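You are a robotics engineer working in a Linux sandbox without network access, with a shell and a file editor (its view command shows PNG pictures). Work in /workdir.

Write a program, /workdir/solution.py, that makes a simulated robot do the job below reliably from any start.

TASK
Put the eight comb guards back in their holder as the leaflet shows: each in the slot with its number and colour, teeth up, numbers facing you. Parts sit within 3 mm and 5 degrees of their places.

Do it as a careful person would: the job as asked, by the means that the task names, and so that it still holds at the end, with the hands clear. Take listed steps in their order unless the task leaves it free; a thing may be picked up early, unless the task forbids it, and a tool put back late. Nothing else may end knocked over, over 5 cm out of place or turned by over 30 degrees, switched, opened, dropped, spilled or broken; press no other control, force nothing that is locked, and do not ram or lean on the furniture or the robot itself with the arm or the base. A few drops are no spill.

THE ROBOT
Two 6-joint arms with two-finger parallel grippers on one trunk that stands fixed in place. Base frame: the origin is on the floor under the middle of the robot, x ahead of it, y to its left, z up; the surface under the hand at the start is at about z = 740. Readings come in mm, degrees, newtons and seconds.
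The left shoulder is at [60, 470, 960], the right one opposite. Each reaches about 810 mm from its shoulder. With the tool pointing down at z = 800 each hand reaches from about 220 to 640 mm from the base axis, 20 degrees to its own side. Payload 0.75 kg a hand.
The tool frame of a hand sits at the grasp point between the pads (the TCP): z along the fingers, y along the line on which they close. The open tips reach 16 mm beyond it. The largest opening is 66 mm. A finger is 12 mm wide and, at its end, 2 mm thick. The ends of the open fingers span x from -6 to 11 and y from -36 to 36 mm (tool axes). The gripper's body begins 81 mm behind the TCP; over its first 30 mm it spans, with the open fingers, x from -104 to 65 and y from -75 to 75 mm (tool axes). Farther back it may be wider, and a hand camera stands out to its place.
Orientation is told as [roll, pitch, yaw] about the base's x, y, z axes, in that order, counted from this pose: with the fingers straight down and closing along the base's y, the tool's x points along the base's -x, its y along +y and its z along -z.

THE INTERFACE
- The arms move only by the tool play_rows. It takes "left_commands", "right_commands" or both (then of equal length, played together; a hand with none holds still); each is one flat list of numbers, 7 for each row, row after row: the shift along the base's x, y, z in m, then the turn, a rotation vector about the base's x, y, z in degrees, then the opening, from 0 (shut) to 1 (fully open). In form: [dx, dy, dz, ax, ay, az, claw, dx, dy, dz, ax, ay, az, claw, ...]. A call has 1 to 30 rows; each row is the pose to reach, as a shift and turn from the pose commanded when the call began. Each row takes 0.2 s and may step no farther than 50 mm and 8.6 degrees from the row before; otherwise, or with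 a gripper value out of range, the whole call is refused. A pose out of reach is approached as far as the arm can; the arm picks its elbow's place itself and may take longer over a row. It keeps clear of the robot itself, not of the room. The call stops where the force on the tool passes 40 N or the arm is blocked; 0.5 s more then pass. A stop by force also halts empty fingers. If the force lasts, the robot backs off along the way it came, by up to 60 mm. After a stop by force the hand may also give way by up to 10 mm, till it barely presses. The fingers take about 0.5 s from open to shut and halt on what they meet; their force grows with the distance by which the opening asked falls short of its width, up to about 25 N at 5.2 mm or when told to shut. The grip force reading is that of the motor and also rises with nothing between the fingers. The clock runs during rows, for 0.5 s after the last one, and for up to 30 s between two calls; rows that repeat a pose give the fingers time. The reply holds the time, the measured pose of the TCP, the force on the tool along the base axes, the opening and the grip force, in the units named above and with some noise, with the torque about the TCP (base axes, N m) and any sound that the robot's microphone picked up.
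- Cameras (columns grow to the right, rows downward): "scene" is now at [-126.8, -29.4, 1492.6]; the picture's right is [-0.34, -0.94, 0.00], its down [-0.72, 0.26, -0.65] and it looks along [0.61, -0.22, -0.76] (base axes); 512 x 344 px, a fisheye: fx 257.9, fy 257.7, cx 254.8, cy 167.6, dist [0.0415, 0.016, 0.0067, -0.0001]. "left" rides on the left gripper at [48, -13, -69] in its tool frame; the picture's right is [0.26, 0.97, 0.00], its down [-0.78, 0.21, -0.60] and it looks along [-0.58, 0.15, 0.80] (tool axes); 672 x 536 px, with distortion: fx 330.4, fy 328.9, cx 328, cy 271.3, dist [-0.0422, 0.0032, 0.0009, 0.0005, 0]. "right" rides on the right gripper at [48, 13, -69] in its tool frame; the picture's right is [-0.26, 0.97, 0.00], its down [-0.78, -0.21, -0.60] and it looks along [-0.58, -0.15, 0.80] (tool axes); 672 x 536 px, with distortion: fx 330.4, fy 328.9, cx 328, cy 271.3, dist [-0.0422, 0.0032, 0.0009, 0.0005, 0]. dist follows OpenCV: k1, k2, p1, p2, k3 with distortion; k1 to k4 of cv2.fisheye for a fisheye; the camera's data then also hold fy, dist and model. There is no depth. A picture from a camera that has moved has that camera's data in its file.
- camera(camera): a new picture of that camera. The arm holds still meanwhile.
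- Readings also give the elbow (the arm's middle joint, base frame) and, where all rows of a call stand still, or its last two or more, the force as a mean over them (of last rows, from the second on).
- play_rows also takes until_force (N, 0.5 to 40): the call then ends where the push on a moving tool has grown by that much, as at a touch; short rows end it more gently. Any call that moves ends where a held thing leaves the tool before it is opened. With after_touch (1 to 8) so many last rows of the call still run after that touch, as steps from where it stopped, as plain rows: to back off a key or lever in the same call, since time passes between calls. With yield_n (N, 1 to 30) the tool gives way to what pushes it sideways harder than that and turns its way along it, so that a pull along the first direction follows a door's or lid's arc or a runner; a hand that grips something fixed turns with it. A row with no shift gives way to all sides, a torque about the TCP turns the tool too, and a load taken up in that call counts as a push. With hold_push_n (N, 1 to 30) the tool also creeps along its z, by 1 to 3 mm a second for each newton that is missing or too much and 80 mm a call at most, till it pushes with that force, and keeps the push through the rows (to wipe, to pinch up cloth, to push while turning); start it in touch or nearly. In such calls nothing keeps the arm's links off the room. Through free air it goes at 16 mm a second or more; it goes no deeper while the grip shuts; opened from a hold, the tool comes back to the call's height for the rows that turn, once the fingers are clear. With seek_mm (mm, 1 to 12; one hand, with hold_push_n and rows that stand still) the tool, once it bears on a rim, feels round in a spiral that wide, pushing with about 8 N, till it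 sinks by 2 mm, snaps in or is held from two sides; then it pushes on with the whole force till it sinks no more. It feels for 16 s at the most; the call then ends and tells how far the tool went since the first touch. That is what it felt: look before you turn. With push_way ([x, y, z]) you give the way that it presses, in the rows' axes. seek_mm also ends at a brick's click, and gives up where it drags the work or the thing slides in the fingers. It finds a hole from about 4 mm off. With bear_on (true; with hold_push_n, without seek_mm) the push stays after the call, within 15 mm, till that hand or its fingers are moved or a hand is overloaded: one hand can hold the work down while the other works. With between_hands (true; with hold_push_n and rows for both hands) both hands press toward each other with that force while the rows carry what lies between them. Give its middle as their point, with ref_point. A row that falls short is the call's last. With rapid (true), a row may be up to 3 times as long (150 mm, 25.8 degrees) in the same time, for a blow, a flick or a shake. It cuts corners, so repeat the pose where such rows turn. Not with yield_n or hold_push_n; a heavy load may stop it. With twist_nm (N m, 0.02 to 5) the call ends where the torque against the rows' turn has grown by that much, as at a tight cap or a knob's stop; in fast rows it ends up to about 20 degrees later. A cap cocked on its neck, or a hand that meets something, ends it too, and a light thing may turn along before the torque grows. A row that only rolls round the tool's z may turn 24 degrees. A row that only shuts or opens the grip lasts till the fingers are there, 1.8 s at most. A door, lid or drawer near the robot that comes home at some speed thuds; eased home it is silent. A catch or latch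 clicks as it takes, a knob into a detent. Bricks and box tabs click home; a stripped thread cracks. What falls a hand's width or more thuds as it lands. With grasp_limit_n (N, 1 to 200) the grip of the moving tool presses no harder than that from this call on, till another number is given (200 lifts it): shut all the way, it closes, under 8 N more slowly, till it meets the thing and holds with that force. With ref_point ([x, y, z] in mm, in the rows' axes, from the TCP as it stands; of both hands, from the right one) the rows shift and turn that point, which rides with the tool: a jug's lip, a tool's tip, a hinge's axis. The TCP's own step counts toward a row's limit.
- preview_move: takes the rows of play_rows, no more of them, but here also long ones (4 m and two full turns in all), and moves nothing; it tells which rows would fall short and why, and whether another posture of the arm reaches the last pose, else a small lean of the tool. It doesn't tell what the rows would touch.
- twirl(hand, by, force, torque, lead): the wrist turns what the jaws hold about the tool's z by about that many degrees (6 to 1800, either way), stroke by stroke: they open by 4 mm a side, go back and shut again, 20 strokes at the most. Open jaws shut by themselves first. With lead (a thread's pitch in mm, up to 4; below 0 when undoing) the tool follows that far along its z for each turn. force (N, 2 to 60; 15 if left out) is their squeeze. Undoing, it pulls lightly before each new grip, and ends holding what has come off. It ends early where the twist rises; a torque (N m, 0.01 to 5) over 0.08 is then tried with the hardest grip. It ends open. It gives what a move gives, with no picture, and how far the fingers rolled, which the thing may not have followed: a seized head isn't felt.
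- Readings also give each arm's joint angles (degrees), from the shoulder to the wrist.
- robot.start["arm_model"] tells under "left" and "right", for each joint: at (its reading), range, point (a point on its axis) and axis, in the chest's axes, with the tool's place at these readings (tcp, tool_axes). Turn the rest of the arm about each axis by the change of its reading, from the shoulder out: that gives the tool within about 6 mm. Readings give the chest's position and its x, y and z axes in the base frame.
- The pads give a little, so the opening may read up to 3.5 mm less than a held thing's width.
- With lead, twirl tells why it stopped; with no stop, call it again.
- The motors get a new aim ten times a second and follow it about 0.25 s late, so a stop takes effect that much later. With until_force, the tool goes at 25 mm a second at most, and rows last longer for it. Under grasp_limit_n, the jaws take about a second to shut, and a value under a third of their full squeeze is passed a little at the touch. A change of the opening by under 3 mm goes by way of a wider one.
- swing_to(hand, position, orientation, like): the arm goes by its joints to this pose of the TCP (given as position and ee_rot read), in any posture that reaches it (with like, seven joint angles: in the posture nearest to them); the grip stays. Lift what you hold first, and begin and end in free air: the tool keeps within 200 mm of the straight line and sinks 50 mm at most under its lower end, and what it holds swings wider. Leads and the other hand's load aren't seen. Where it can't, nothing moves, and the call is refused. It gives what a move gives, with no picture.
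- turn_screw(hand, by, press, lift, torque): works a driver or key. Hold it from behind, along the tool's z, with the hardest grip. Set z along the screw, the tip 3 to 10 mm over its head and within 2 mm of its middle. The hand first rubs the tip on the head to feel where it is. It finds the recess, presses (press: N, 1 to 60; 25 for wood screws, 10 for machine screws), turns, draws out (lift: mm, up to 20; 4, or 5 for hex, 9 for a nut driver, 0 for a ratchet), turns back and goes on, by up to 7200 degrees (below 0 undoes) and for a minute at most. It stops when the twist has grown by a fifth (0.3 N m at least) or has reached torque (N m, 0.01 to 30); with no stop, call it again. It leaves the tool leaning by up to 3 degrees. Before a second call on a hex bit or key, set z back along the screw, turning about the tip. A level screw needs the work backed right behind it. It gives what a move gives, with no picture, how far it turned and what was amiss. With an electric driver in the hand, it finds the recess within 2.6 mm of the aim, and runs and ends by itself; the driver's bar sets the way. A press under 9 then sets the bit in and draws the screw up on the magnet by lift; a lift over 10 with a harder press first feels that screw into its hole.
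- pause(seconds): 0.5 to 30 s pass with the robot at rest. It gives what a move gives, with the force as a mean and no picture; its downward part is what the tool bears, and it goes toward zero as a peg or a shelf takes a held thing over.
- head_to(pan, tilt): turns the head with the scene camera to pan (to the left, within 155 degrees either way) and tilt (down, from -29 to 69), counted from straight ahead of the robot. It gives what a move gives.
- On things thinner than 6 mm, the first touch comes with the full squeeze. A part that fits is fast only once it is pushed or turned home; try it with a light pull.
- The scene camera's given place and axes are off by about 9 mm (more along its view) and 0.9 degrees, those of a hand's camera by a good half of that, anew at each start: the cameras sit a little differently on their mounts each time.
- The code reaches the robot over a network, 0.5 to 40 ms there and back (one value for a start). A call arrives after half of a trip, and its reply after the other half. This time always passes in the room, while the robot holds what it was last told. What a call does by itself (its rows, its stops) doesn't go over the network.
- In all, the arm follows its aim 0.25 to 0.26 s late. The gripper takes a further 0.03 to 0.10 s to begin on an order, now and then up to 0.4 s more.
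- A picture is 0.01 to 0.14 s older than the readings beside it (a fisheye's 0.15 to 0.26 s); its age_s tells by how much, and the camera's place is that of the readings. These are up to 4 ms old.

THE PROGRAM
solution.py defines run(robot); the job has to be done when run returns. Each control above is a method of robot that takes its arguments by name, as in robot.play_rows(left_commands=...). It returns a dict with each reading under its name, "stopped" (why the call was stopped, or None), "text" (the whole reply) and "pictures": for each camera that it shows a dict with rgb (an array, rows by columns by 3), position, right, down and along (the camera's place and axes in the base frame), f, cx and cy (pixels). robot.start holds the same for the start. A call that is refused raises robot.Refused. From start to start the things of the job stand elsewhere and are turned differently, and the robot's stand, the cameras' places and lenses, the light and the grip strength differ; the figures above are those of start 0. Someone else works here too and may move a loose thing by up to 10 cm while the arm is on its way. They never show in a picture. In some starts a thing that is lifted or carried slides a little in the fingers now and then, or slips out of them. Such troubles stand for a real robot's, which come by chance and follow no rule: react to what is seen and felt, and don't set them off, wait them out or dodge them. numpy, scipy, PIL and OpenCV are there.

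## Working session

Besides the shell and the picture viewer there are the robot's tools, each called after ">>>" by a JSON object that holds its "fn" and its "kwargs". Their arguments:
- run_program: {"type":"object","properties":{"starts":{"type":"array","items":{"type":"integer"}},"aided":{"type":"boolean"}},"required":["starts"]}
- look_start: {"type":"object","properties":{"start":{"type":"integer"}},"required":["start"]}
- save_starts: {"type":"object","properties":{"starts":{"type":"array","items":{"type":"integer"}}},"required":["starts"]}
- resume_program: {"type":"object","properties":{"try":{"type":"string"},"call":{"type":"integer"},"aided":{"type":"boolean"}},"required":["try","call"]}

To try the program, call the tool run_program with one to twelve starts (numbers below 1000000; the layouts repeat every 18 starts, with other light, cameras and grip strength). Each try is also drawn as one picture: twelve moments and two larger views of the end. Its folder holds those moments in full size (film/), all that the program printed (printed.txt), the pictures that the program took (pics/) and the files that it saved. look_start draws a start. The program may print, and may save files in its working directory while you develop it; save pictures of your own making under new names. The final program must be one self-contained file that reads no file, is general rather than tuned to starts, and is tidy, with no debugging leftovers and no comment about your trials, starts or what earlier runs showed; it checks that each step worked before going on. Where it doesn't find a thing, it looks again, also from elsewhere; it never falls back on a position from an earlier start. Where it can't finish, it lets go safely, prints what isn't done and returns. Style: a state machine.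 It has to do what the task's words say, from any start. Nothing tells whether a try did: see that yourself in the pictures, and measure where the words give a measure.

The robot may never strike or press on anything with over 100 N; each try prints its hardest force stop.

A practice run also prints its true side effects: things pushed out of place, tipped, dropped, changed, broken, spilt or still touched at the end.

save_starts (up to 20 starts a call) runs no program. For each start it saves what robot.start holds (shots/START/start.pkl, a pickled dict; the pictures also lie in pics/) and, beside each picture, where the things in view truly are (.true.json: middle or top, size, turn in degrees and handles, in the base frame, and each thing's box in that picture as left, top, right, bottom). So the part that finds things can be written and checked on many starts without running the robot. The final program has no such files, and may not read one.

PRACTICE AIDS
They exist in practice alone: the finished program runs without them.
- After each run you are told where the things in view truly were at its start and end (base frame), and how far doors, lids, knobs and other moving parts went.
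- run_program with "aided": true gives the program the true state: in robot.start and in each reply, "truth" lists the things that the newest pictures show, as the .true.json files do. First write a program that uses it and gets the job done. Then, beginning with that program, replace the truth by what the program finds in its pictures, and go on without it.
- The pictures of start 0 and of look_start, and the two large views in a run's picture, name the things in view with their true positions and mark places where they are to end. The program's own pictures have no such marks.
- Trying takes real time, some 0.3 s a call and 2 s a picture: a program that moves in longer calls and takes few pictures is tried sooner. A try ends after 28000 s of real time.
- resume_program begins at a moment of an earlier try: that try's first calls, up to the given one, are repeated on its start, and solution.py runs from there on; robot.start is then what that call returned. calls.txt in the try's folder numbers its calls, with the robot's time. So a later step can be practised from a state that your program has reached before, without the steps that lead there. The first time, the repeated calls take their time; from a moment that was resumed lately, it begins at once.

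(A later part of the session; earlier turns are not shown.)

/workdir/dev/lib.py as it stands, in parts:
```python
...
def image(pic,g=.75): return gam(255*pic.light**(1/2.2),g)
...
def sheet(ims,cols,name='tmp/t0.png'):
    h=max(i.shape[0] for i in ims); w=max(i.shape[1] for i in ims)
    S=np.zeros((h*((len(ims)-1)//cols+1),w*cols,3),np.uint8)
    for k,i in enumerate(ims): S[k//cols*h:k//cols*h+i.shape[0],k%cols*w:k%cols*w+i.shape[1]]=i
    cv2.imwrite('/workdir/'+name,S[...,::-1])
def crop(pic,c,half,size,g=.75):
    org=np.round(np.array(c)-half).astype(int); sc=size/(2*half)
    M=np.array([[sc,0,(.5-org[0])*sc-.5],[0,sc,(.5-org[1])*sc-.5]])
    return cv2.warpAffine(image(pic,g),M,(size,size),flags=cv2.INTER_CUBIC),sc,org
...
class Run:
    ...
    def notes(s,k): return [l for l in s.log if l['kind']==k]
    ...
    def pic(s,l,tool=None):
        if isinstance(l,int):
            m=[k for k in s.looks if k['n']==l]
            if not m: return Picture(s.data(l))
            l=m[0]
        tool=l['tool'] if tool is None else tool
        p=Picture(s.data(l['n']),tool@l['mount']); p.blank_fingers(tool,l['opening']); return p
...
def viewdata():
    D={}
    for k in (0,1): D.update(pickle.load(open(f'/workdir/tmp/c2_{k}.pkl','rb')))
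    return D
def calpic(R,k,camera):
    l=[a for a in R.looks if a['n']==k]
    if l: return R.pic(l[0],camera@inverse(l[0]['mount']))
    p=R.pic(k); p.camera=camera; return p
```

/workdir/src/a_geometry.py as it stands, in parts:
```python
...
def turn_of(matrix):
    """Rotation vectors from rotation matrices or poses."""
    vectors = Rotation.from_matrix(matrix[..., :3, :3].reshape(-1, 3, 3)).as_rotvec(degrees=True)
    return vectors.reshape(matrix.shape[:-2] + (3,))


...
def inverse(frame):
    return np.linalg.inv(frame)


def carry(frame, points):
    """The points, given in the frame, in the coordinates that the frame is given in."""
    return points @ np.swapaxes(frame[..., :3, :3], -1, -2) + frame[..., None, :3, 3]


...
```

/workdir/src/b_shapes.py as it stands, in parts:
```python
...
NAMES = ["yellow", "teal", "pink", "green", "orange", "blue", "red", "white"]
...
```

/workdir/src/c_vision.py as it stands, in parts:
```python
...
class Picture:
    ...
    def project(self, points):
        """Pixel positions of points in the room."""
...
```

```bash
cd /workdir; cat dev/rec.py dev/e7.py dev/e8.py dev/lib.py dev/mk.sh; cat tmp/v.py
```

```text
# ---- dev recorder
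import pickle as _pk, time as _tm
LOG=[]
np.set_printoptions(precision=2,suppress=True,linewidth=170)
class Rec:
    def __init__(s,robot): s._r=robot; s.start=robot.start; s.Refused=robot.Refused; s.n=0; s.truth={}; s._tr(robot.start)
    def _tr(s,r):
        for t in r.get('truth') or []: s.truth[t['name']]=t
    def __getattr__(s,name):
        def f(**k):
            r=getattr(s._r,name)(**k); s.n+=1; s._tr(r)
            e={a:b for a,b in r.items() if a!='pictures'}; e['pictures']={c:{a:b for a,b in p.items() if a!='rgb'} for c,p in r['pictures'].items()}
            LOG.append(dict(kind=name,n=s.n,args=k,r=e)); return r
        return f
def note(kind,**k): LOG.append(dict(kind=kind,**k))
def dump(): _pk.dump(LOG,open('log.pkl','wb'))
_look=Arm.look
def _look2(s):
    p=_look(s); p.n=s.robot.n
    note('look',n=p.n,hand=s.name,joints=s.joints.copy(),heading=s.heading.copy(),opening=s.opening,mount=s.mount,tool=s.tool,faults=s.faults.copy()); return p
Arm.look=_look2
def truth_pose(t):
    n=NAMES.index(t['name'].split()[0])
    return on_table(*t['centre'][:2],t['yaw']+90)@shift((-(max(7,.3+3.16*n)-7)/2,0,0))
def run(robot):
    robot=Rec(robot)
    try: exp(robot)
    finally: dump()
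def travel(room,a,q,bodies=None,without=()):
    st=[a.joints]+find_way(a,q,bodies or hand_bodies(a.side,66),room.obstacles(without))
    a.follow(np.concatenate([joint_steps(x,y) for x,y in zip(st,st[1:])]))
def calib(room,a):
    rng=np.random.default_rng(1); n=1500
    R=about(Z,rng.uniform(0,360,n))@about(Y,-rng.uniform(0,60,n))@about(Z,rng.uniform(0,360,n))@DOWN
    M=pose(R,room.holder[:3,3]+20*Z)@shift(np.c_[np.full(n,-18),np.zeros(n),-rng.uniform(130,260,n)])
    q=joints_for(a.side,M); ok=(leeway(q)>6)&(np.abs(q[:,5]-a.joints[5])<100)&(M[:,2,3]>TABLE+130); M,q=M[ok],q[ok]
    q=q[hand_bodies(a.side,66).clearance(M,room.obstacles())>45]
    w=np.array([4,4,3,1,2,.3]); ch=[np.argmin(length((q-np.median(q,0))*w))]
    while len(ch)<7: ch.append(np.argmax(length((q[:,None]-q[ch])*w).min(1)))
    q=q[ch]; q=q[np.argsort(q[:,5])]; S=[]
    for j in q:
        travel(room,a,j); p=a.look(); wood=table_colour(p); dark=np.clip(2-5*p.light[...,0]/wood[0],0,1)*p.clear; sh=holder_shape()
        c=[slide_shape(p,sh,room.holder@pose(about(Z,y),(0,0,dz)),70,colour=dark) for y in (-4,-2,0,2,4) for dz in (-10,0,10)]
        f=max([fit_shape(p,sh,M,(10,6,4,3,2,2),(4,15)) for sc,M in sorted(c,key=lambda c:-c[0])[:2]],key=lambda f:f.share)
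        LOG[-1].update(holder=f.pose,share=f.share)
        if f.share>.45: S.append((a.joints,inverse(a.tool)@f.pose)); a.faults,m=solve_faults(a.side,room.holder,S,a.faults)
    print(a.name,m)
def setup(robot):
    arms=[Arm(robot,h) for h in SIDES]
    for a in arms: a.swing(park(a))
    robot.head_to(pan=0,tilt=50); robot.pause(seconds=.5)
    sc=Picture(robot.camera(camera='scene')['pictures']['scene']); (H,_),(L,_)=find_fixtures(sc); note('fix',H=H,L=L,n=robot.n)
    G={n:truth_pose(robot.truth[NAMES[n]+' comb guard']) for n in range(8)}; note('guards',G=G,truth=dict(robot.truth))
    room=Room(on_table(550,30,0),L,(-640,640),G)
    for a in arms:
        a.follow([joints_for(a.side,pose(about(Y,20)@DOWN,(330,300*a.side,950)))])
        sh=[]
        for w in (40,66): a.set_opening(w); sh.append((a.look(),a.opening))
        a.mount,q=calibrate_mount(a.side,sh); calib(room,a); travel(room,a,park(a))
    return room,arms
park=lambda a:joints_for(a.side,pose(DOWN,(250,470*a.side,1050)))
def seeg(a,n,G,tag,doubt=(3,4)):
    p=a.look(); sh=guard_shape(n); sc,M=slide_shape(p,sh,G,20); f=fit_shape(p,sh,M,(6,4,3,2,2),doubt)
    LOG[-1].update(what=n,fit=f.pose,tag=tag); print(tag,p.n,round(f.share,2),gap(G,f.pose),a.opening); return p,f
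def exp(robot):
    room,(a,b)=setup(robot)
    # gripper portraits
    travel(room,b,b.aim(pose(about(Y,-20)@DOWN,(380,-20,960))))
    for pl,tg in (((400,230,900),(350,0,1000)),((330,230,1060),(350,0,1020)),((560,140,900),(350,-20,1000))):
        z=unit(np.subtract(tg,pl)); x=unit(np.cross(np.cross(z,-Z),z)); M=pose(np.c_[x,np.cross(z,x),z],pl); q=a.aim(M); print('portrait',q)
        if leeway(q)>-10:
            travel(room,a,q); a.look(); LOG[-1].update(what='hand',other=b.tool)
    travel(room,a,park(a)); travel(room,b,park(b))
    n=4; G=room.guards[n]; g=pose(about(Y,-50)@DOWN,(0,0,30))@shift((-3,0,-13))
    travel(room,a,a.aim(G@g@shift(-70*Z))); p,f=seeg(a,n,G,'hover'); G=on_table(*f.pose[:2,3],turn_of(f.pose)[2])
    a.go(G@g@shift(-25*Z)); p,f=seeg(a,n,G,'near'); G=on_table(*f.pose[:2,3],turn_of(f.pose)[2])
    a.go(G@g,step=6); p,f=seeg(a,n,G,'at'); print(gap(f.pose@g,a.tool))
    a.set_opening(0,3); p,f=seeg(a,n,f.pose,'shut'); held=inverse(a.tool)@f.pose
    a.go(shift(30*Z)@a.tool,step=6); p,f=seeg(a,n,a.tool@held,'lifted'); held=inverse(a.tool)@f.pose
    S=room.holder@slot(n); bod=Bodies(hand_solids(1,44)+[Solid(carry(held,s.corners)) for s in guard_solids(n)])
    travel(room,a,a.aim(shift((RIM+25)*Z)@S@inverse(held)),bod,[n]); H=room.holder
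    for up in (25,8,3,3,-4,-11):
        a.go(shift((RIM+up)*Z)@H@slot(n)@inverse(held),step=4)
        p,f=seeg(a,n,a.tool@held,f'up{up}',(2,2)); held=inverse(a.tool)@f.pose
        h=fit_shape(p,holder_shape(),H,(8,5,3,2,2),(1,3),[(s,f.pose) for s in guard_solids(n)]); LOG[-1].update(holder=h.pose)
        print('   holder',round(h.share,2),h.seen,gap(H,h.pose),'off',gap(h.pose@slot(n),f.pose)); H=h.pose
    a.set_opening(50,3); p,f=seeg(a,n,f.pose,'open'); print(gap(H@slot(n),f.pose))
    a.go(a.tool@shift(-60*Z)); p,f=seeg(a,n,f.pose,'back');  h=fit_shape(p,holder_shape(),H,(8,5,3,2,2),(1,3),[(s,f.pose) for s in guard_solids(n)]); LOG[-1].update(holder=h.pose); print(gap(h.pose@slot(n),f.pose))
    print(robot.truth['orange comb guard'])
def exp(robot):
    arms=[Arm(robot,h) for h in SIDES]; rng=np.random.default_rng(int(robot.start['left_position'][0]*10))
    for a in arms: a.swing(park(a))
    robot.head_to(pan=0,tilt=50); robot.pause(seconds=.5)
    sc=Picture(robot.camera(camera='scene')['pictures']['scene']); (H,_),(L,_)=find_fixtures(sc); note('fix',H=H,L=L,n=robot.n)
    G={n:truth_pose(robot.truth[NAMES[n]+' comb guard']) for n in range(8)}
    room=Room(H,L,(-640,640),G); note('room',H=room.holder)
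    for a in arms:
        a.follow([joints_for(a.side,pose(about(Y,20)@DOWN,(330,300*a.side,950)))])
        sh=[]
        for w in (40,66): a.set_opening(w); sh.append((a.look(),a.opening))
        a.mount,q=calibrate_mount(a.side,sh); calib(room,a)
        for n in G:
            if (G[n][1,3]>0)!=(a.side>0): continue
            P=G[n][:3,3]+30*Z
            for i in range(3000):
                R=about(Z,rng.uniform(0,360))@about(Y,-rng.uniform(0,55))@DOWN@about(Z,rng.uniform(-180,180))
                M=pose(R,P)@shift((-10,0,-rng.uniform(80,170))); q=joints_for(a.side,M)
                if leeway(q)>6 and abs(q[5]-a.joints[5])<60 and hand_bodies(a.side,66).clearance(M,room.obstacles())>35: break
            else: continue
            travel(room,a,a.aim(M)); a.look(); LOG[-1]['what']=n
        travel(room,a,park(a))
    note('guards',G=G,truth=dict(robot.truth))
import glob as _g, pickle, json, sys, time, os
for _f in sorted(_g.glob('/workdir/src/*.py')): exec(compile(open(_f).read(),_f,'exec'))
np.set_printoptions(precision=2,suppress=True,linewidth=170)
def gam(a,g=.75): return (255*(np.clip(a,0,255)/255.)**g).astype(np.uint8)
def oldpics(run):
    out=[]
    for l in pickle.load(open(run+'/log.pkl','rb')):
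        if l['kind']=='pic':
            p=l['r']['pictures'][l['hand']]; p['hand']=l['hand']; p['truth']=l['r'].get('truth'); p['last']=l['last']; out.append(p)
    return out
def readpose(r,h): return pose(Rotation.from_euler('xyz',r[h+'_ee_rot'],degrees=True).as_matrix()@DOWN,r[h+'_position'])
def image(pic,g=.75): return gam(255*pic.light**(1/2.2),g)
def draw(im,pic,shape,place,col=(0,255,0),sc=1,org=(0,0),blockers=(),rad=10):
    pts,_,_=visible_edges(pic,shape,place,blockers); uv=(pic.project(carry(place,pts))-org+.5)*sc-.5
    for u in uv: cv2.circle(im,(int(u[0]*16),int(u[1]*16)),rad,col,-1,cv2.LINE_AA,4)
def sheet(ims,cols,name='tmp/t0.png'):
    h=max(i.shape[0] for i in ims); w=max(i.shape[1] for i in ims)
    S=np.zeros((h*((len(ims)-1)//cols+1),w*cols,3),np.uint8)
    for k,i in enumerate(ims): S[k//cols*h:k//cols*h+i.shape[0],k%cols*w:k%cols*w+i.shape[1]]=i
    cv2.imwrite('/workdir/'+name,S[...,::-1])
def crop(pic,c,half,size,g=.75):
    org=np.round(np.array(c)-half).astype(int); sc=size/(2*half)
    M=np.array([[sc,0,(.5-org[0])*sc-.5],[0,sc,(.5-org[1])*sc-.5]])
    return cv2.warpAffine(image(pic,g),M,(size,size),flags=cv2.INTER_CUBIC),sc,org
def truth_guards(truth):
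    out={}
    for t in truth or []:
        nm=t['name'].split()[0]
        if nm in NAMES: out[NAMES.index(nm)]=t
    return out
class Run:
    def __init__(s,d):
        s.d=d if d.startswith('/') else '/workdir/runs/'+d; s.log=pickle.load(open(s.d+'/log.pkl','rb'))
        s.calls={l['n']:l for l in s.log if 'r' in l}; s.looks=[l for l in s.log if l['kind']=='look']
        s.files=dict(zip([n for n,l in s.calls.items() if l['kind']=='camera'],sorted([f for f in _g.glob(s.d+'/pics/*.png') if '/000_' not in f],key=lambda f:int(os.path.basename(f).split('_')[0]))))
    def notes(s,k): return [l for l in s.log if l['kind']==k]
    def data(s,n):
        c=s.calls[n]['args']['camera']; d=dict(s.calls[n]['r']['pictures'][c]); d['rgb']=cv2.imread(s.files[n])[...,::-1]; return d
    def pic(s,l,tool=None):
        if isinstance(l,int):
            m=[k for k in s.looks if k['n']==l]
            if not m: return Picture(s.data(l))
            l=m[0]
        tool=l['tool'] if tool is None else tool
        p=Picture(s.data(l['n']),tool@l['mount']); p.blank_fingers(tool,l['opening']); return p
def caldata():
    D={}
    for k in (0,1): D.update(pickle.load(open(f'/workdir/tmp/c1_{k}.pkl','rb')))
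    return D
def viewdata():
    D={}
    for k in (0,1): D.update(pickle.load(open(f'/workdir/tmp/c2_{k}.pkl','rb')))
    return D
def calpic(R,k,camera):
    l=[a for a in R.looks if a['n']==k]
    if l: return R.pic(l[0],camera@inverse(l[0]['mount']))
    p=R.pic(k); p.camera=camera; return p
#!/bin/sh
cd /workdir; cat src/*.py dev/rec.py "$@" > solution.py
import sys; sys.path.insert(0,'dev')
from lib import *
R=Run(sys.argv[1]); ims=[]; over='-o' in sys.argv
for a in sys.argv[2:]:
    if a[0]=='-': continue
    p=R.pic(int(a)); im=image(p,.65); l=[k for k in R.looks if k['n']==int(a)]
    if l and over:
        l=l[0]
        if 'fit' in l: draw(im,p,guard_shape(l['what']),l['fit'])
        if 'holder' in l: draw(im,p,holder_shape(),l['holder'],(255,0,255),blockers=[(s,l['fit']) for s in guard_solids(l['what'])] if 'fit' in l else ())
        if 'other' in l:
            for s in hand_solids(-SIDES[l['hand']],66):
                cv2.polylines(im,[cv2.convexHull(np.clip(p.project(carry(l['other'],s.corners)),-2000,2000).astype(np.int32))],True,(0,255,0))
    cv2.putText(im,a,(5,20),0,.7,(0,255,0),2); ims.append(im)
sheet(ims,2)
```

```bash
cd /workdir; ls runs tmp shots | head -150; cat tmp/c2.py 2>/dev/null | head -50; cat runs/011_start0/printed.txt | tail -50
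```

```text
runs:
002_start1
003_start0
004_start0
005_start0
006_start0
006_start1
006_start16
006_start2
006_start3
006_start8
007_start0
007_start2
007_start21
008_start0
008_start2
009_start0
010_start0
010_start1
010_start3
010_start8
011_start0
012_start10
012_start2
012_start4
012_start5
012_start6
012_start7
012_start9
013_start10
013_start11
013_start12
013_start13
013_start14
013_start15
013_start16
013_start17
013_start4

shots:
0
1
10
11
12
13
14
15
16
17
2
3
4
5
6
7
8
9

tmp:
a.py
ba0.py
ba1.py
ba2.py
c1.py
c1_0.pkl
c1_1.pkl
c2.py
c2_0.pkl
c2_1.pkl
c3.py
f1.py
g0.pkl
g1.pkl
g1.py
g2.py
g3.pkl
g3.py
g4.py
h1.pkl
h1.py
h2.py
h3.py
hold0.pkl
hold1.pkl
lag.py
leaf.png
left0.png
left1.png
o0
o1
px.npy
scenes0.png
scenes1.png
t0.png
t1.png
tab.py
v.py
import sys; sys.path.insert(0,'dev')
from lib import *
out={}
for d,(H,F) in list(caldata().items())[int(sys.argv[1])::2]:
    R=Run(d); G=R.notes('guards')[0]['G']; fx=R.notes('fix')[0]; V=[]; wood={}
    pics=[(l['n'],l['hand'],R.pic(l,true_tool(SIDES[l['hand']],l['joints'],F[SIDES[l['hand']]]))) for l in R.looks[2:] if 'what' in l or 'share' in l]
    sc=R.pic(fx['n']); sc.camera=H@inverse(fx['H'])@sc.camera; pics.append((fx['n'],'scene',sc)); L=H@inverse(fx['H'])@fx['L']
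    for h in ('left','right','scene'): wood[h]=np.median([w for w in (table_colour(p) for _,c,p in pics if c==h) if w is not None],0)
    for k,c,p in pics:
        B=[(s,H) for s in HOLDER_SOLIDS]
        for n,g in G.items():
            ctr=g[:3,3]+30*Z; dist=length(ctr-p.camera[:3,3]); px=p.project(ctr)
            if angle_between(ctr-p.camera[:3,3],p.camera[:3,2])>55 or not p.shows(px[None],15)[0] or (dist>450 and c!='scene'): continue
            Bn=B+[(guard_hull(m),G[m]) for m in G if m!=n]
            s,M=slide_shape(p,guard_shape(n),g,4 if c=='scene' else int(3500/dist),Bn)
            f=fit_shape(p,guard_shape(n),M,(4,3,2),(1,3),Bn) if c!='scene' else Fit(M,0,1,1)
            V.append(dict(k=k,cam=c,n=n,pose=f.pose,share=f.share,seen=f.seen,dist=dist,camera=p.camera))
    out[d]=dict(V=V,wood=wood,H=H,L=L,G=G,F=F)
    print(d,len(V),sum(v['share']>.6 for v in V),wood)
pickle.dump(out,open(f'tmp/c2_{sys.argv[1]}.pkl','wb'))
left [ 78.29  45.87  70.77 -60.48  74.79 -53.29] 0.66 [ -0.6    2.97  -0.79 -12.95  -3.41 -13.62]
left [  9.92  57.46  44.52  56.42  84.07 -47.54] 0.51 [ 0.9   0.95  1.13  0.29  8.98 -8.13]
left [39.63 34.55 70.35  4.9  48.54  5.68] 0.8 [ 0.42 -0.28  0.14 -0.54  0.22 -0.28]
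left [ 22.59  12.82 127.96 108.08  29.21  34.08] 0.78 [ 0.3   0.04 -0.03  0.2  -0.04  0.07]
left [  59.     13.9   131.89 -130.13   31.25   49.72] 0.62 [-0.   -0.27  0.03  0.06 -0.71 -0.19]
left [10.14 31.47 86.49 56.28 62.32 83.95] 0.63 [ 0.14  0.11 -0.18 -0.03  0.65  0.04]
left [ 52.59  47.39  40.22 -20.63  79.87  91.15] 0.77 [-0.1  -0.13 -0.02  0.65 -1.4   0.62]
[0.71 1.54 0.9  0.89 1.16 0.94 1.28]
right [ 73.14  33.44  83.31 -56.98  55.57 -71.27] 0.75 [-1.6   1.46  0.49 -2.71 -5.94 -7.86]
right [ 68.78  50.79  46.34 -42.22  72.03 -20.63] 0.73 [-0.04 -0.44 -0.13  1.94 -1.46  0.79]
right [19.4  33.93 83.58 59.37 51.95 11.66] 0.74 [ 0.02  0.32  0.12 -0.04 -0.31  0.79]
right [39.57 38.94 64.81 13.75 46.97 18.77] 0.75 [ 0.04 -0.    0.08 -0.04  0.15  0.28]
right [ 48.83  18.83  90.76 -12.81  34.46  80.86] 0.8 [-0.01 -0.22  0.    1.11 -0.49  0.04]
right [ 32.97  14.6  115.01  78.02  20.57 112.88] 0.73 [ 0.02  0.22  0.07 -0.05  0.3   0.83]
right [ 19.55  55.52  40.11  45.09  80.81 123.61] 0.49 [ 0.06  0.8   0.38  0.41 -0.3  -0.53]
[0.72 0.75 0.55 0.55 1.2  0.86 4.45]
portrait [   8.12   50.85  108.07   97.33  111.08 -156.95]
portrait [   8.47  -10.28  134.41   91.16   71.43 -122.84]
portrait [ 17.93  89.75  11.23 110.35 123.85 -88.35]
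hover 68 0.66 [ 0.   -2.25  0.16  0.12 -1.37 -0.89] 66.0
near 70 0.6 [ 0.07 -3.35  0.03  0.36  0.27 -0.9 ] 66.0
at 72 0.69 [ 0.05 -0.84 -0.08 -0.95 -0.01 -0.07] 66.0
[-0.27  1.21  0.02  2.8   1.49  0.7 ]
shut 74 0.67 [0.13 0.01 0.11 0.72 0.48 0.24] 43.0
lifted 76 0.62 [ 0.08  0.57  0.01 -0.84  0.05 -0.08] 43.0
up25 79 0.61 [-0.26 -0.14  0.09  0.09 -0.23  0.03] 43.0
   holder 0.4 200.0 [ 0.07  1.53  0.48  1.   -0.81  0.09] off [-0.58 -2.01 -0.23 -0.45 -0.7  38.98]
up8 81 0.7 [ 0.19 -0.53 -0.08  0.82  0.18  0.09] 43.0
   holder 0.4 249.0 [-0.27 -1.17  0.43  0.14 -0.11 -0.58] off [ 0.68  0.81 -0.62  0.2   0.87 18.41]
up3 83 0.71 [ 0.01 -0.03  0.03  0.02  0.01 -0.01] 43.0
   holder 0.48 266.0 [ 0.13 -0.83 -0.89 -0.51  0.36 -0.75] off [ 0.04  1.01  0.74 -0.52  0.78 13.93]
up3 85 0.69 [-0.    0.01 -0.03 -0.02 -0.01  0.01] 43.0
   holder 0.64 268.0 [ 0.03  0.05 -0.08  0.17  0.12 -0.24] off [ 0.15  0.03  0.01  0.22  0.03 13.59]
up-4 87 0.61 [ 0.02 -0.09  0.01  0.17  0.02  0.02] 43.0
   holder 0.64 277.0 [ 0.02  0.12 -0.03 -0.53 -0.06  0.15] off [-0.07 -0.01  0.01 -0.04 -0.4   6.11]
up-11 89 0.59 [ 0.03  0.05  0.02 -0.04  0.02  0.  ] 43.0
   holder 0.59 304.0 [-0.01 -0.04  0.04  0.27 -0.26  0.12] off [-0.04  0.06 -0.03  0.23 -0.24  0.55]
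open 91 0.58 [ 0.17 -0.65 -0.01  0.03  0.15 -0.24] 49.9
[ 0.13 -0.59 -0.04  0.26 -0.08  0.32]
back 93 0.6 [ 0.12 -0.41 -0.07  0.12  0.27 -0.25] 49.9
[-0.01 -0.98 -0.21  1.07 -0.17  0.08]
{'name': 'orange comb guard', 'centre': [590.0, 120.0, 804.0], 'size': [44.0, 20.0, 60.0], 'yaw': -90.0, 'tilt': 0, 'foot_top_z': [774.0, 834.0]}
```

View /workdir/start0/pics/000_scene.png

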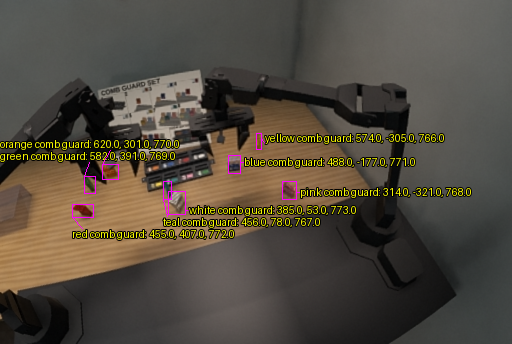

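```bash
cd /workdir; export OMP_NUM_THREADS=1 OPENBLAS_NUM_THREADS=1; cat > tmp/a.py <<'E'
import sys; sys.path.insert(0,'dev')
from lib import *
D=viewdata(); print(list(D))
ims=[]
for d in list(D)[:4]:
    R=Run(d); fx=R.notes('fix')[0]; p=R.pic(fx['n']); ims.append(cv2.resize(image(p,.7)[:260],None,fx=1.6,fy=1.6))
sheet(ims,2)
import collections
for d in sorted(D,key=lambda d:int(d.split('start')[1])):
    v=D[d]; print(d,v['H'][:2,3].round(),' '.join('%s(%d,%d,%d)'%(NAMES[n][0],*g[:2,3],turn_of(g)[2]) for n,g in v['G'].items()))
E
python3 tmp/a.py
```

```text
['010_start0', '012_start2', '012_start9', '013_start12', '013_start16', '010_start8', '012_start7', '013_start11', '013_start15', '010_start3', '012_start6', '013_start10', '013_start14', '010_start1', '012_start5', '013_start4', '013_start13', '013_start17']
010_start0 [550.  33.] y(574,-305,74) t(456,78,96) p(314,-321,-58) g(582,389,107) o(616,301,0) b(483,-176,-11) r(460,404,157) w(380,46,53)
010_start1 [554.  24.] y(373,-71,33) t(423,54,147) p(548,-338,-149) g(626,266,34) o(724,287,-33) b(412,152,14) r(290,119,-64) w(516,-188,178)
012_start2 [552.  33.] y(468,-244,-164) t(426,15,-66) p(701,-266,85) g(599,288,155) o(452,340,-162) b(351,-191,-162) r(396,131,57) w(369,-396,178)
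010_start3 [556.  35.] y(556,-159,169) t(270,197,-166) p(359,-94,142) g(412,69,-105) o(498,331,-127) b(660,-157,-173) r(433,-37,-118) w(414,-250,-82)
013_start4 [550. -70.] y(463,-299,-126) t(384,-147,130) p(434,38,117) g(585,137,0) o(441,166,124) b(544,-479,-146) r(452,107,-121) w(493,-345,-102)
012_start5 [548.  28.] y(298,-195,-50) t(416,-12,-47) p(430,-276,-113) g(639,216,83) o(555,282,68) b(646,53,-14) r(430,165,-20) w(427,-202,-164)
012_start6 [554.  24.] y(597,-159,-82) t(645,367,-112) p(316,-2,15) g(344,117,147) o(520,355,117) b(647,-61,140) r(418,-47,15) w(393,-286,-71)
012_start7 [555.  37.] y(411,-308,174) t(445,48,163) p(443,-132,114) g(457,290,-133) o(584,309,4) b(623,45,-2) r(287,51,-4) w(417,-26,-90)
010_start8 [ 559. -167.] y(431,-212,-62) t(608,94,-126) p(447,-95,-14) g(530,171,-126) o(626,-88,-14) b(337,-506,177) r(343,73,-135) w(618,-399,122)
012_start9 [549. -20.] y(583,-390,173) t(407,70,14) p(561,-298,-61) g(290,186,140) o(668,215,169) b(412,-77,0) r(478,212,-36) w(486,-340,-99)
013_start10 [606. -14.] y(502,-281,-2) t(666,267,-132) p(427,-408,9) g(655,146,-12) o(321,110,-102) b(530,-379,-87) r(402,-12,-114) w(535,-193,-137)
013_start11 [563.  31.] y(563,-171,143) t(337,31,-169) p(505,-258,19) g(433,169,13) o(417,372,-35) b(461,-356,-158) r(625,75,-9) w(465,-182,154)
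013_start12 [554.  24.] y(452,-345,159) t(655,50,155) p(399,61,-175) g(405,248,-11) o(430,415,-149) b(585,-164,160) r(340,121,47) w(349,0,129)
013_start13 [552.  29.] y(533,-332,-87) t(626,202,-45) p(432,-57,-142) g(374,37,50) o(542,395,175) b(643,83,-87) r(319,305,87) w(283,-168,-154)
013_start14 [550.  37.] y(461,-230,121) t(682,360,0) p(622,-333,-87) g(373,374,-99) o(647,235,145) b(344,39,152) r(337,164,-76) w(383,-205,-116)
013_start15 [551.  28.] y(406,-120,12) t(517,312,158) p(510,-170,-40) g(523,428,143) o(387,54,-151) b(411,-195,62) r(424,-17,163) w(457,-379,-105)
013_start16 [552.  33.] y(538,-291,53) t(583,500,174) p(412,-221,-13) g(585,369,-54) o(390,338,-113) b(547,-129,105) r(348,56,91) w(426,-142,-122)
013_start17 [555.  34.] y(543,-187,76) t(379,-74,-58) p(462,-283,-15) g(644,194,-62) o(440,36,165) b(331,-10,-147) r(681,347,-48) w(455,-103,179)
```

View /workdir/tmp/t0.png

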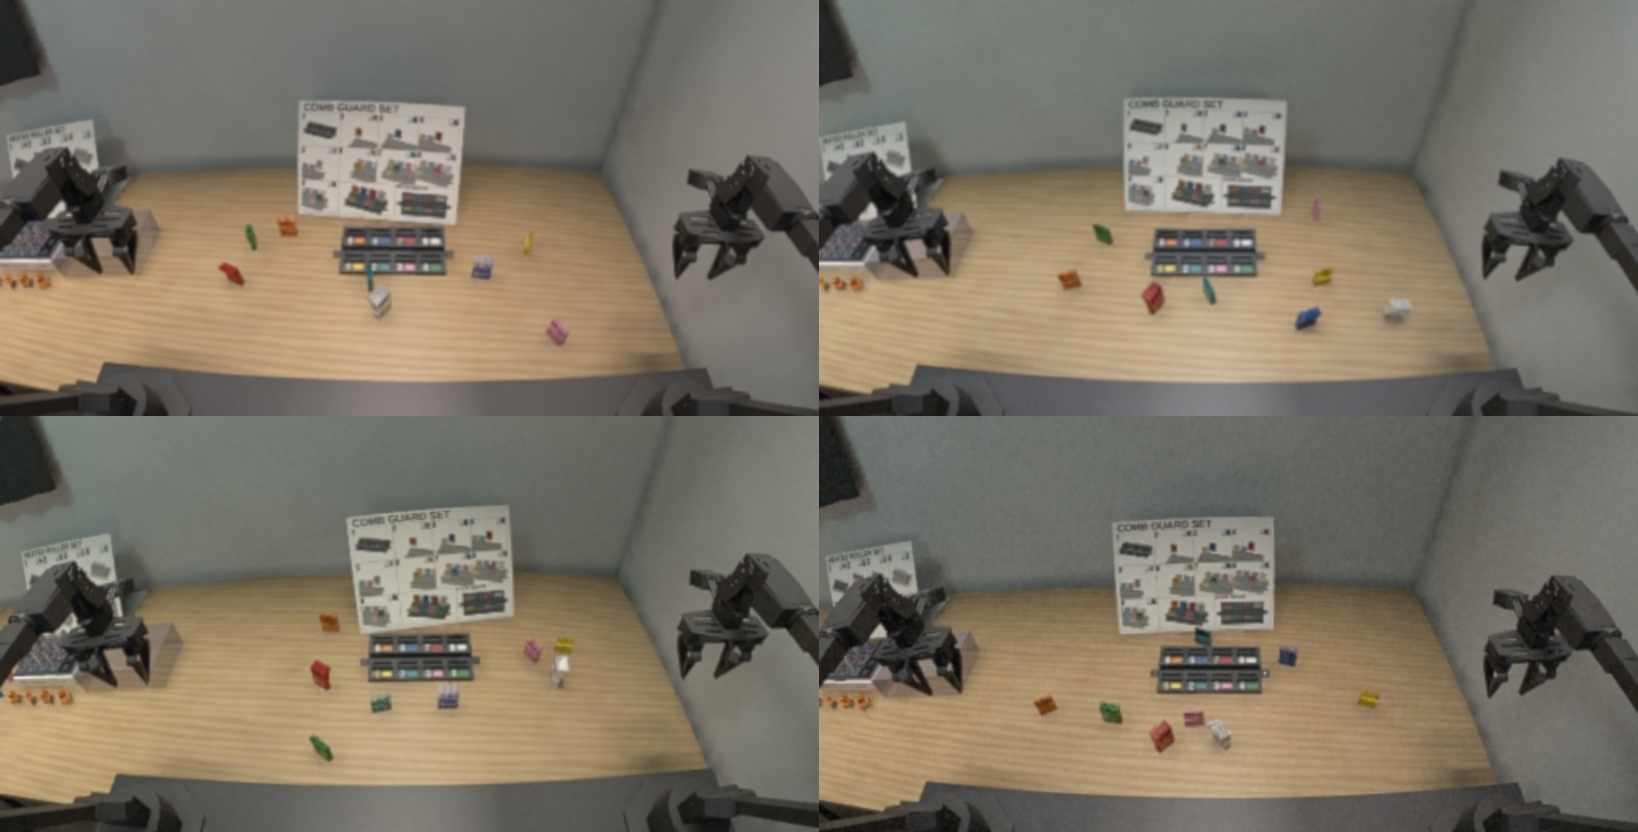

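```bash
cd /workdir; export OMP_NUM_THREADS=1 OPENBLAS_NUM_THREADS=1; cat tmp/c3.py; cat > tmp/a.py <<'E'
import numpy as np
np.set_printoptions(precision=2,suppress=True,linewidth=170)
P=np.load('tmp/px.npy'); print(P.shape)
for sc in (0,1):
  for c in range(9):
    m=(P[:,3]==c)&(P[:,4]==sc); l=np.log(P[m,:3]+.01); u=l[:,0]-l[:,1]; v=l[:,2]-l[:,1]
    a0=np.arctan2(np.median(v),np.median(u)); a=np.degrees((np.arctan2(v,u)-a0+np.pi)%(2*np.pi)-np.pi+a0)
    q=[3,15,50,85,97]
    print(sc,c,m.sum(),'ang',np.percentile(a,q).round(),'rad',np.percentile(np.hypot(u,v),q),'b',np.percentile(P[m,2],q),'g',np.percentile(P[m,1],q))
E
python3 tmp/a.py
```

```text
import sys; sys.path.insert(0,'dev')
from lib import *
rng=np.random.default_rng(0); PX=[]
for d,D in viewdata().items():
    R=Run(d)
    for k in sorted({v['k'] for v in D['V']}):
        vs=[v for v in D['V'] if v['k']==k]; p=calpic(R,k,vs[0]['camera']); c=vs[0]['cam']; rel=p.light/D['wood'][c]
        for v in vs:
            if v['share']<.6: continue
            m=np.zeros(p.clear.shape,np.uint8); hide=m.copy()
            for s in guard_shape(v['n']).solids: fill(m,p.project(carry(v['pose'],s.corners)))
            if v['pose'][0,3]>D['H'][0,3]-60 and abs(v['pose'][1,3]-D['H'][1,3])<190: continue
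            m=cv2.erode(m,np.ones((3,3),np.uint8))&(p.clear>.5); px=rel[m>0]
            if len(px): PX.append(np.c_[px[rng.integers(len(px),size=150)],np.full(150,v['n']),np.full(150,c=='scene')])
        pts=np.c_[rng.uniform(230,780,1500),rng.uniform(-520,450,1500),np.full(1500,TABLE)]; pts=pts[angle_between(pts-p.camera[:3,3],p.camera[:3,2])<58]
        m=p.clear.copy()
        for s,f in [(guard_hull(n),g) for n,g in D['G'].items()]+[(s,D['H']) for s in HOLDER_SOLIDS]+[(LEAFLET_SOLID,D['L'])]:
            if angle_between(f[:3,3]-p.camera[:3,3],p.camera[:3,2])<100: fill(m,p.project(carry(f,s.corners)),0)
        p.clear=cv2.erode(m,np.ones((15,15),np.uint8)); px=p.project(pts); px=sample(rel,px[p.shows(px)])
        PX.append(np.c_[px,np.full(len(px),8),np.full(len(px),c=='scene')])
PX=np.concatenate(PX); np.save('tmp/px.npy',PX); print(np.bincount(PX[:,3].astype(int)))
cols=[(220,200,0),(0,160,160),(255,120,200),(0,170,0),(255,120,0),(40,60,255),(230,0,0),(130,130,130),(0,0,0)]
ims=[]
for sc in (0,1):
  for mode in (0,1):
    im=np.full((500,660,3),255,np.uint8); Q=PX[PX[:,4]==sc]; Q=Q[rng.permutation(len(Q))[:60000]]; l=np.log(Q[:,:3]+.01)
    u=330+(l[:,0]-l[:,1])*130 if mode==0 else 300+(l[:,2]-l[:,1])*110; v=280-(l[:,2]-l[:,1])*100 if mode==0 else 150-l[:,1]*90
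    im[np.clip(v,0,499).astype(int),np.clip(u,0,659).astype(int)]=np.array(cols)[Q[:,3].astype(int)]; ims.append(im)
sheet(ims,2)
(244578, 5)
0 0 9600 ang [-102.  -92.  -87.  -83.  -78.] rad [0.56 1.42 2.24 2.91 3.38] b [0.   0.01 0.03 0.19 0.75] g [0.07 0.2  0.42 1.2  2.19]
0 1 15750 ang [142. 156. 162. 171. 188.] rad [0.33 0.68 1.37 2.16 2.74] b [0.03 0.11 0.27 0.84 2.08] g [0.02 0.08 0.18 0.45 0.96]
0 2 12000 ang [15. 30. 46. 65. 78.] rad [0.56 0.88 1.11 1.33 1.71] b [0.05 0.15 0.42 1.87 4.76] g [0.02 0.07 0.21 0.68 1.63]
0 3 10200 ang [-201. -163. -139. -126. -115.] rad [0.46 0.86 1.44 1.86 2.18] b [0.   0.01 0.06 0.31 1.17] g [0.01 0.06 0.16 0.47 1.16]
0 4 10500 ang [-62. -58. -50. -32.  -7.] rad [0.57 1.1  1.72 2.2  2.45] b [0.   0.   0.02 0.15 0.55] g [0.01 0.04 0.13 0.42 1.06]
0 5 8700 ang [ 93. 103. 113. 123. 129.] rad [0.54 1.06 1.76 2.51 2.84] b [0.05 0.17 0.47 2.16 4.3 ] g [0.   0.03 0.09 0.36 0.77]
0 6 14850 ang [-24. -15.  -3.  14.  52.] rad [0.58 1.05 1.8  2.35 2.78] b [0.   0.   0.03 0.22 1.35] g [0.   0.01 0.04 0.16 0.72]
0 7 12750 ang [ 97. 114. 121. 125. 140.] rad [0.11 0.27 0.59 0.9  0.99] b [0.11 0.3  0.84 4.96 9.93] g [0.08 0.21 0.55 2.32 4.47]
0 8 115560 ang [ 43. 107. 164. 288. 317.] rad [0.01 0.03 0.06 0.13 0.33] b [0.42 0.64 1.02 1.5  2.03] g [0.42 0.65 1.02 1.43 1.79]
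1 0 2550 ang [-92. -89. -87. -83. -75.] rad [0.42 1.07 1.92 2.65 3.15] b [0.   0.02 0.07 0.21 0.45] g [0.22 0.32 0.5  0.81 1.1 ]
1 1 2400 ang [122. 151. 162. 169. 189.] rad [0.19 0.38 1.08 1.84 2.09] b [0.1  0.17 0.33 0.63 1.63] g [0.08 0.13 0.22 0.47 1.16]
1 2 2700 ang [11. 32. 45. 59. 88.] rad [0.05 0.31 0.96 1.17 1.34] b [0.13 0.25 0.5  0.91 1.5 ] g [0.08 0.14 0.25 0.62 0.96]
1 3 2250 ang [-235. -155. -137. -123. -108.] rad [0.07 0.28 1.19 1.66 1.89] b [0.02 0.03 0.09 0.41 0.99] g [0.08 0.12 0.22 0.51 0.95]
1 4 2550 ang [-60. -56. -51. -39.  18.] rad [0.07 0.68 1.71 2.17 2.38] b [0.   0.01 0.04 0.22 0.74] g [0.05 0.08 0.17 0.39 0.75]
1 5 1650 ang [ 92. 101. 109. 119. 126.] rad [0.08 0.49 1.31 2.15 2.53] b [0.1  0.24 0.56 1.11 2.  ] g [0.03 0.06 0.12 0.5  1.31]
1 6 2550 ang [-21. -13.  -1.  19.  75.] rad [0.2  0.58 1.57 2.37 2.84] b [0.01 0.02 0.06 0.42 1.24] g [0.01 0.02 0.07 0.34 0.99]
1 7 2700 ang [102. 115. 120. 124. 127.] rad [0.1  0.32 0.6  0.8  0.86] b [0.3  0.57 1.49 3.14 4.32] g [0.24 0.41 0.89 1.63 2.13]
1 8 15318 ang [-50.  51. 123. 280. 298.] rad [0.01 0.03 0.06 0.12 0.2 ] b [0.39 0.58 0.99 1.43 1.87] g [0.41 0.6  1.   1.34 1.6 ]
```

```bash
cd /workdir; export OMP_NUM_THREADS=1 OPENBLAS_NUM_THREADS=1; cat > tmp/a.py <<'E'
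import sys; sys.path.insert(0,'dev')
from lib import *
D=viewdata(); ims=[]
for n in (0,1,3,7):
    C=[]
    for d,v in D.items():
        for w in v['V']:
            if w['n']==n and w['cam']!='scene' and w['dist']<260 and w['share']>.5:
                e=carry(inverse(w['pose']),w['camera'][None,:3,3])[0]; C.append((np.degrees(np.arctan2(e[1],-e[0])),d,w))
    for az in (0,45,90,135,180,-135,-45):
        a,d,w=min(C,key=lambda c:abs((c[0]-az+180)%360-180)+c[2]['dist']/8); p=calpic(Run(d),w['k'],w['camera'])
        im,_,_=crop(p,p.project(w['pose'][:3,3]+28*Z),330*45/w['dist'],220,.7); cv2.putText(im,'%d %d %.2f'%(a,w['dist'],w['share']),(3,14),0,.5,(0,255,0)); ims.append(im)
sheet(ims,7)
E
python3 tmp/a.py
```

```text
(no output)
```

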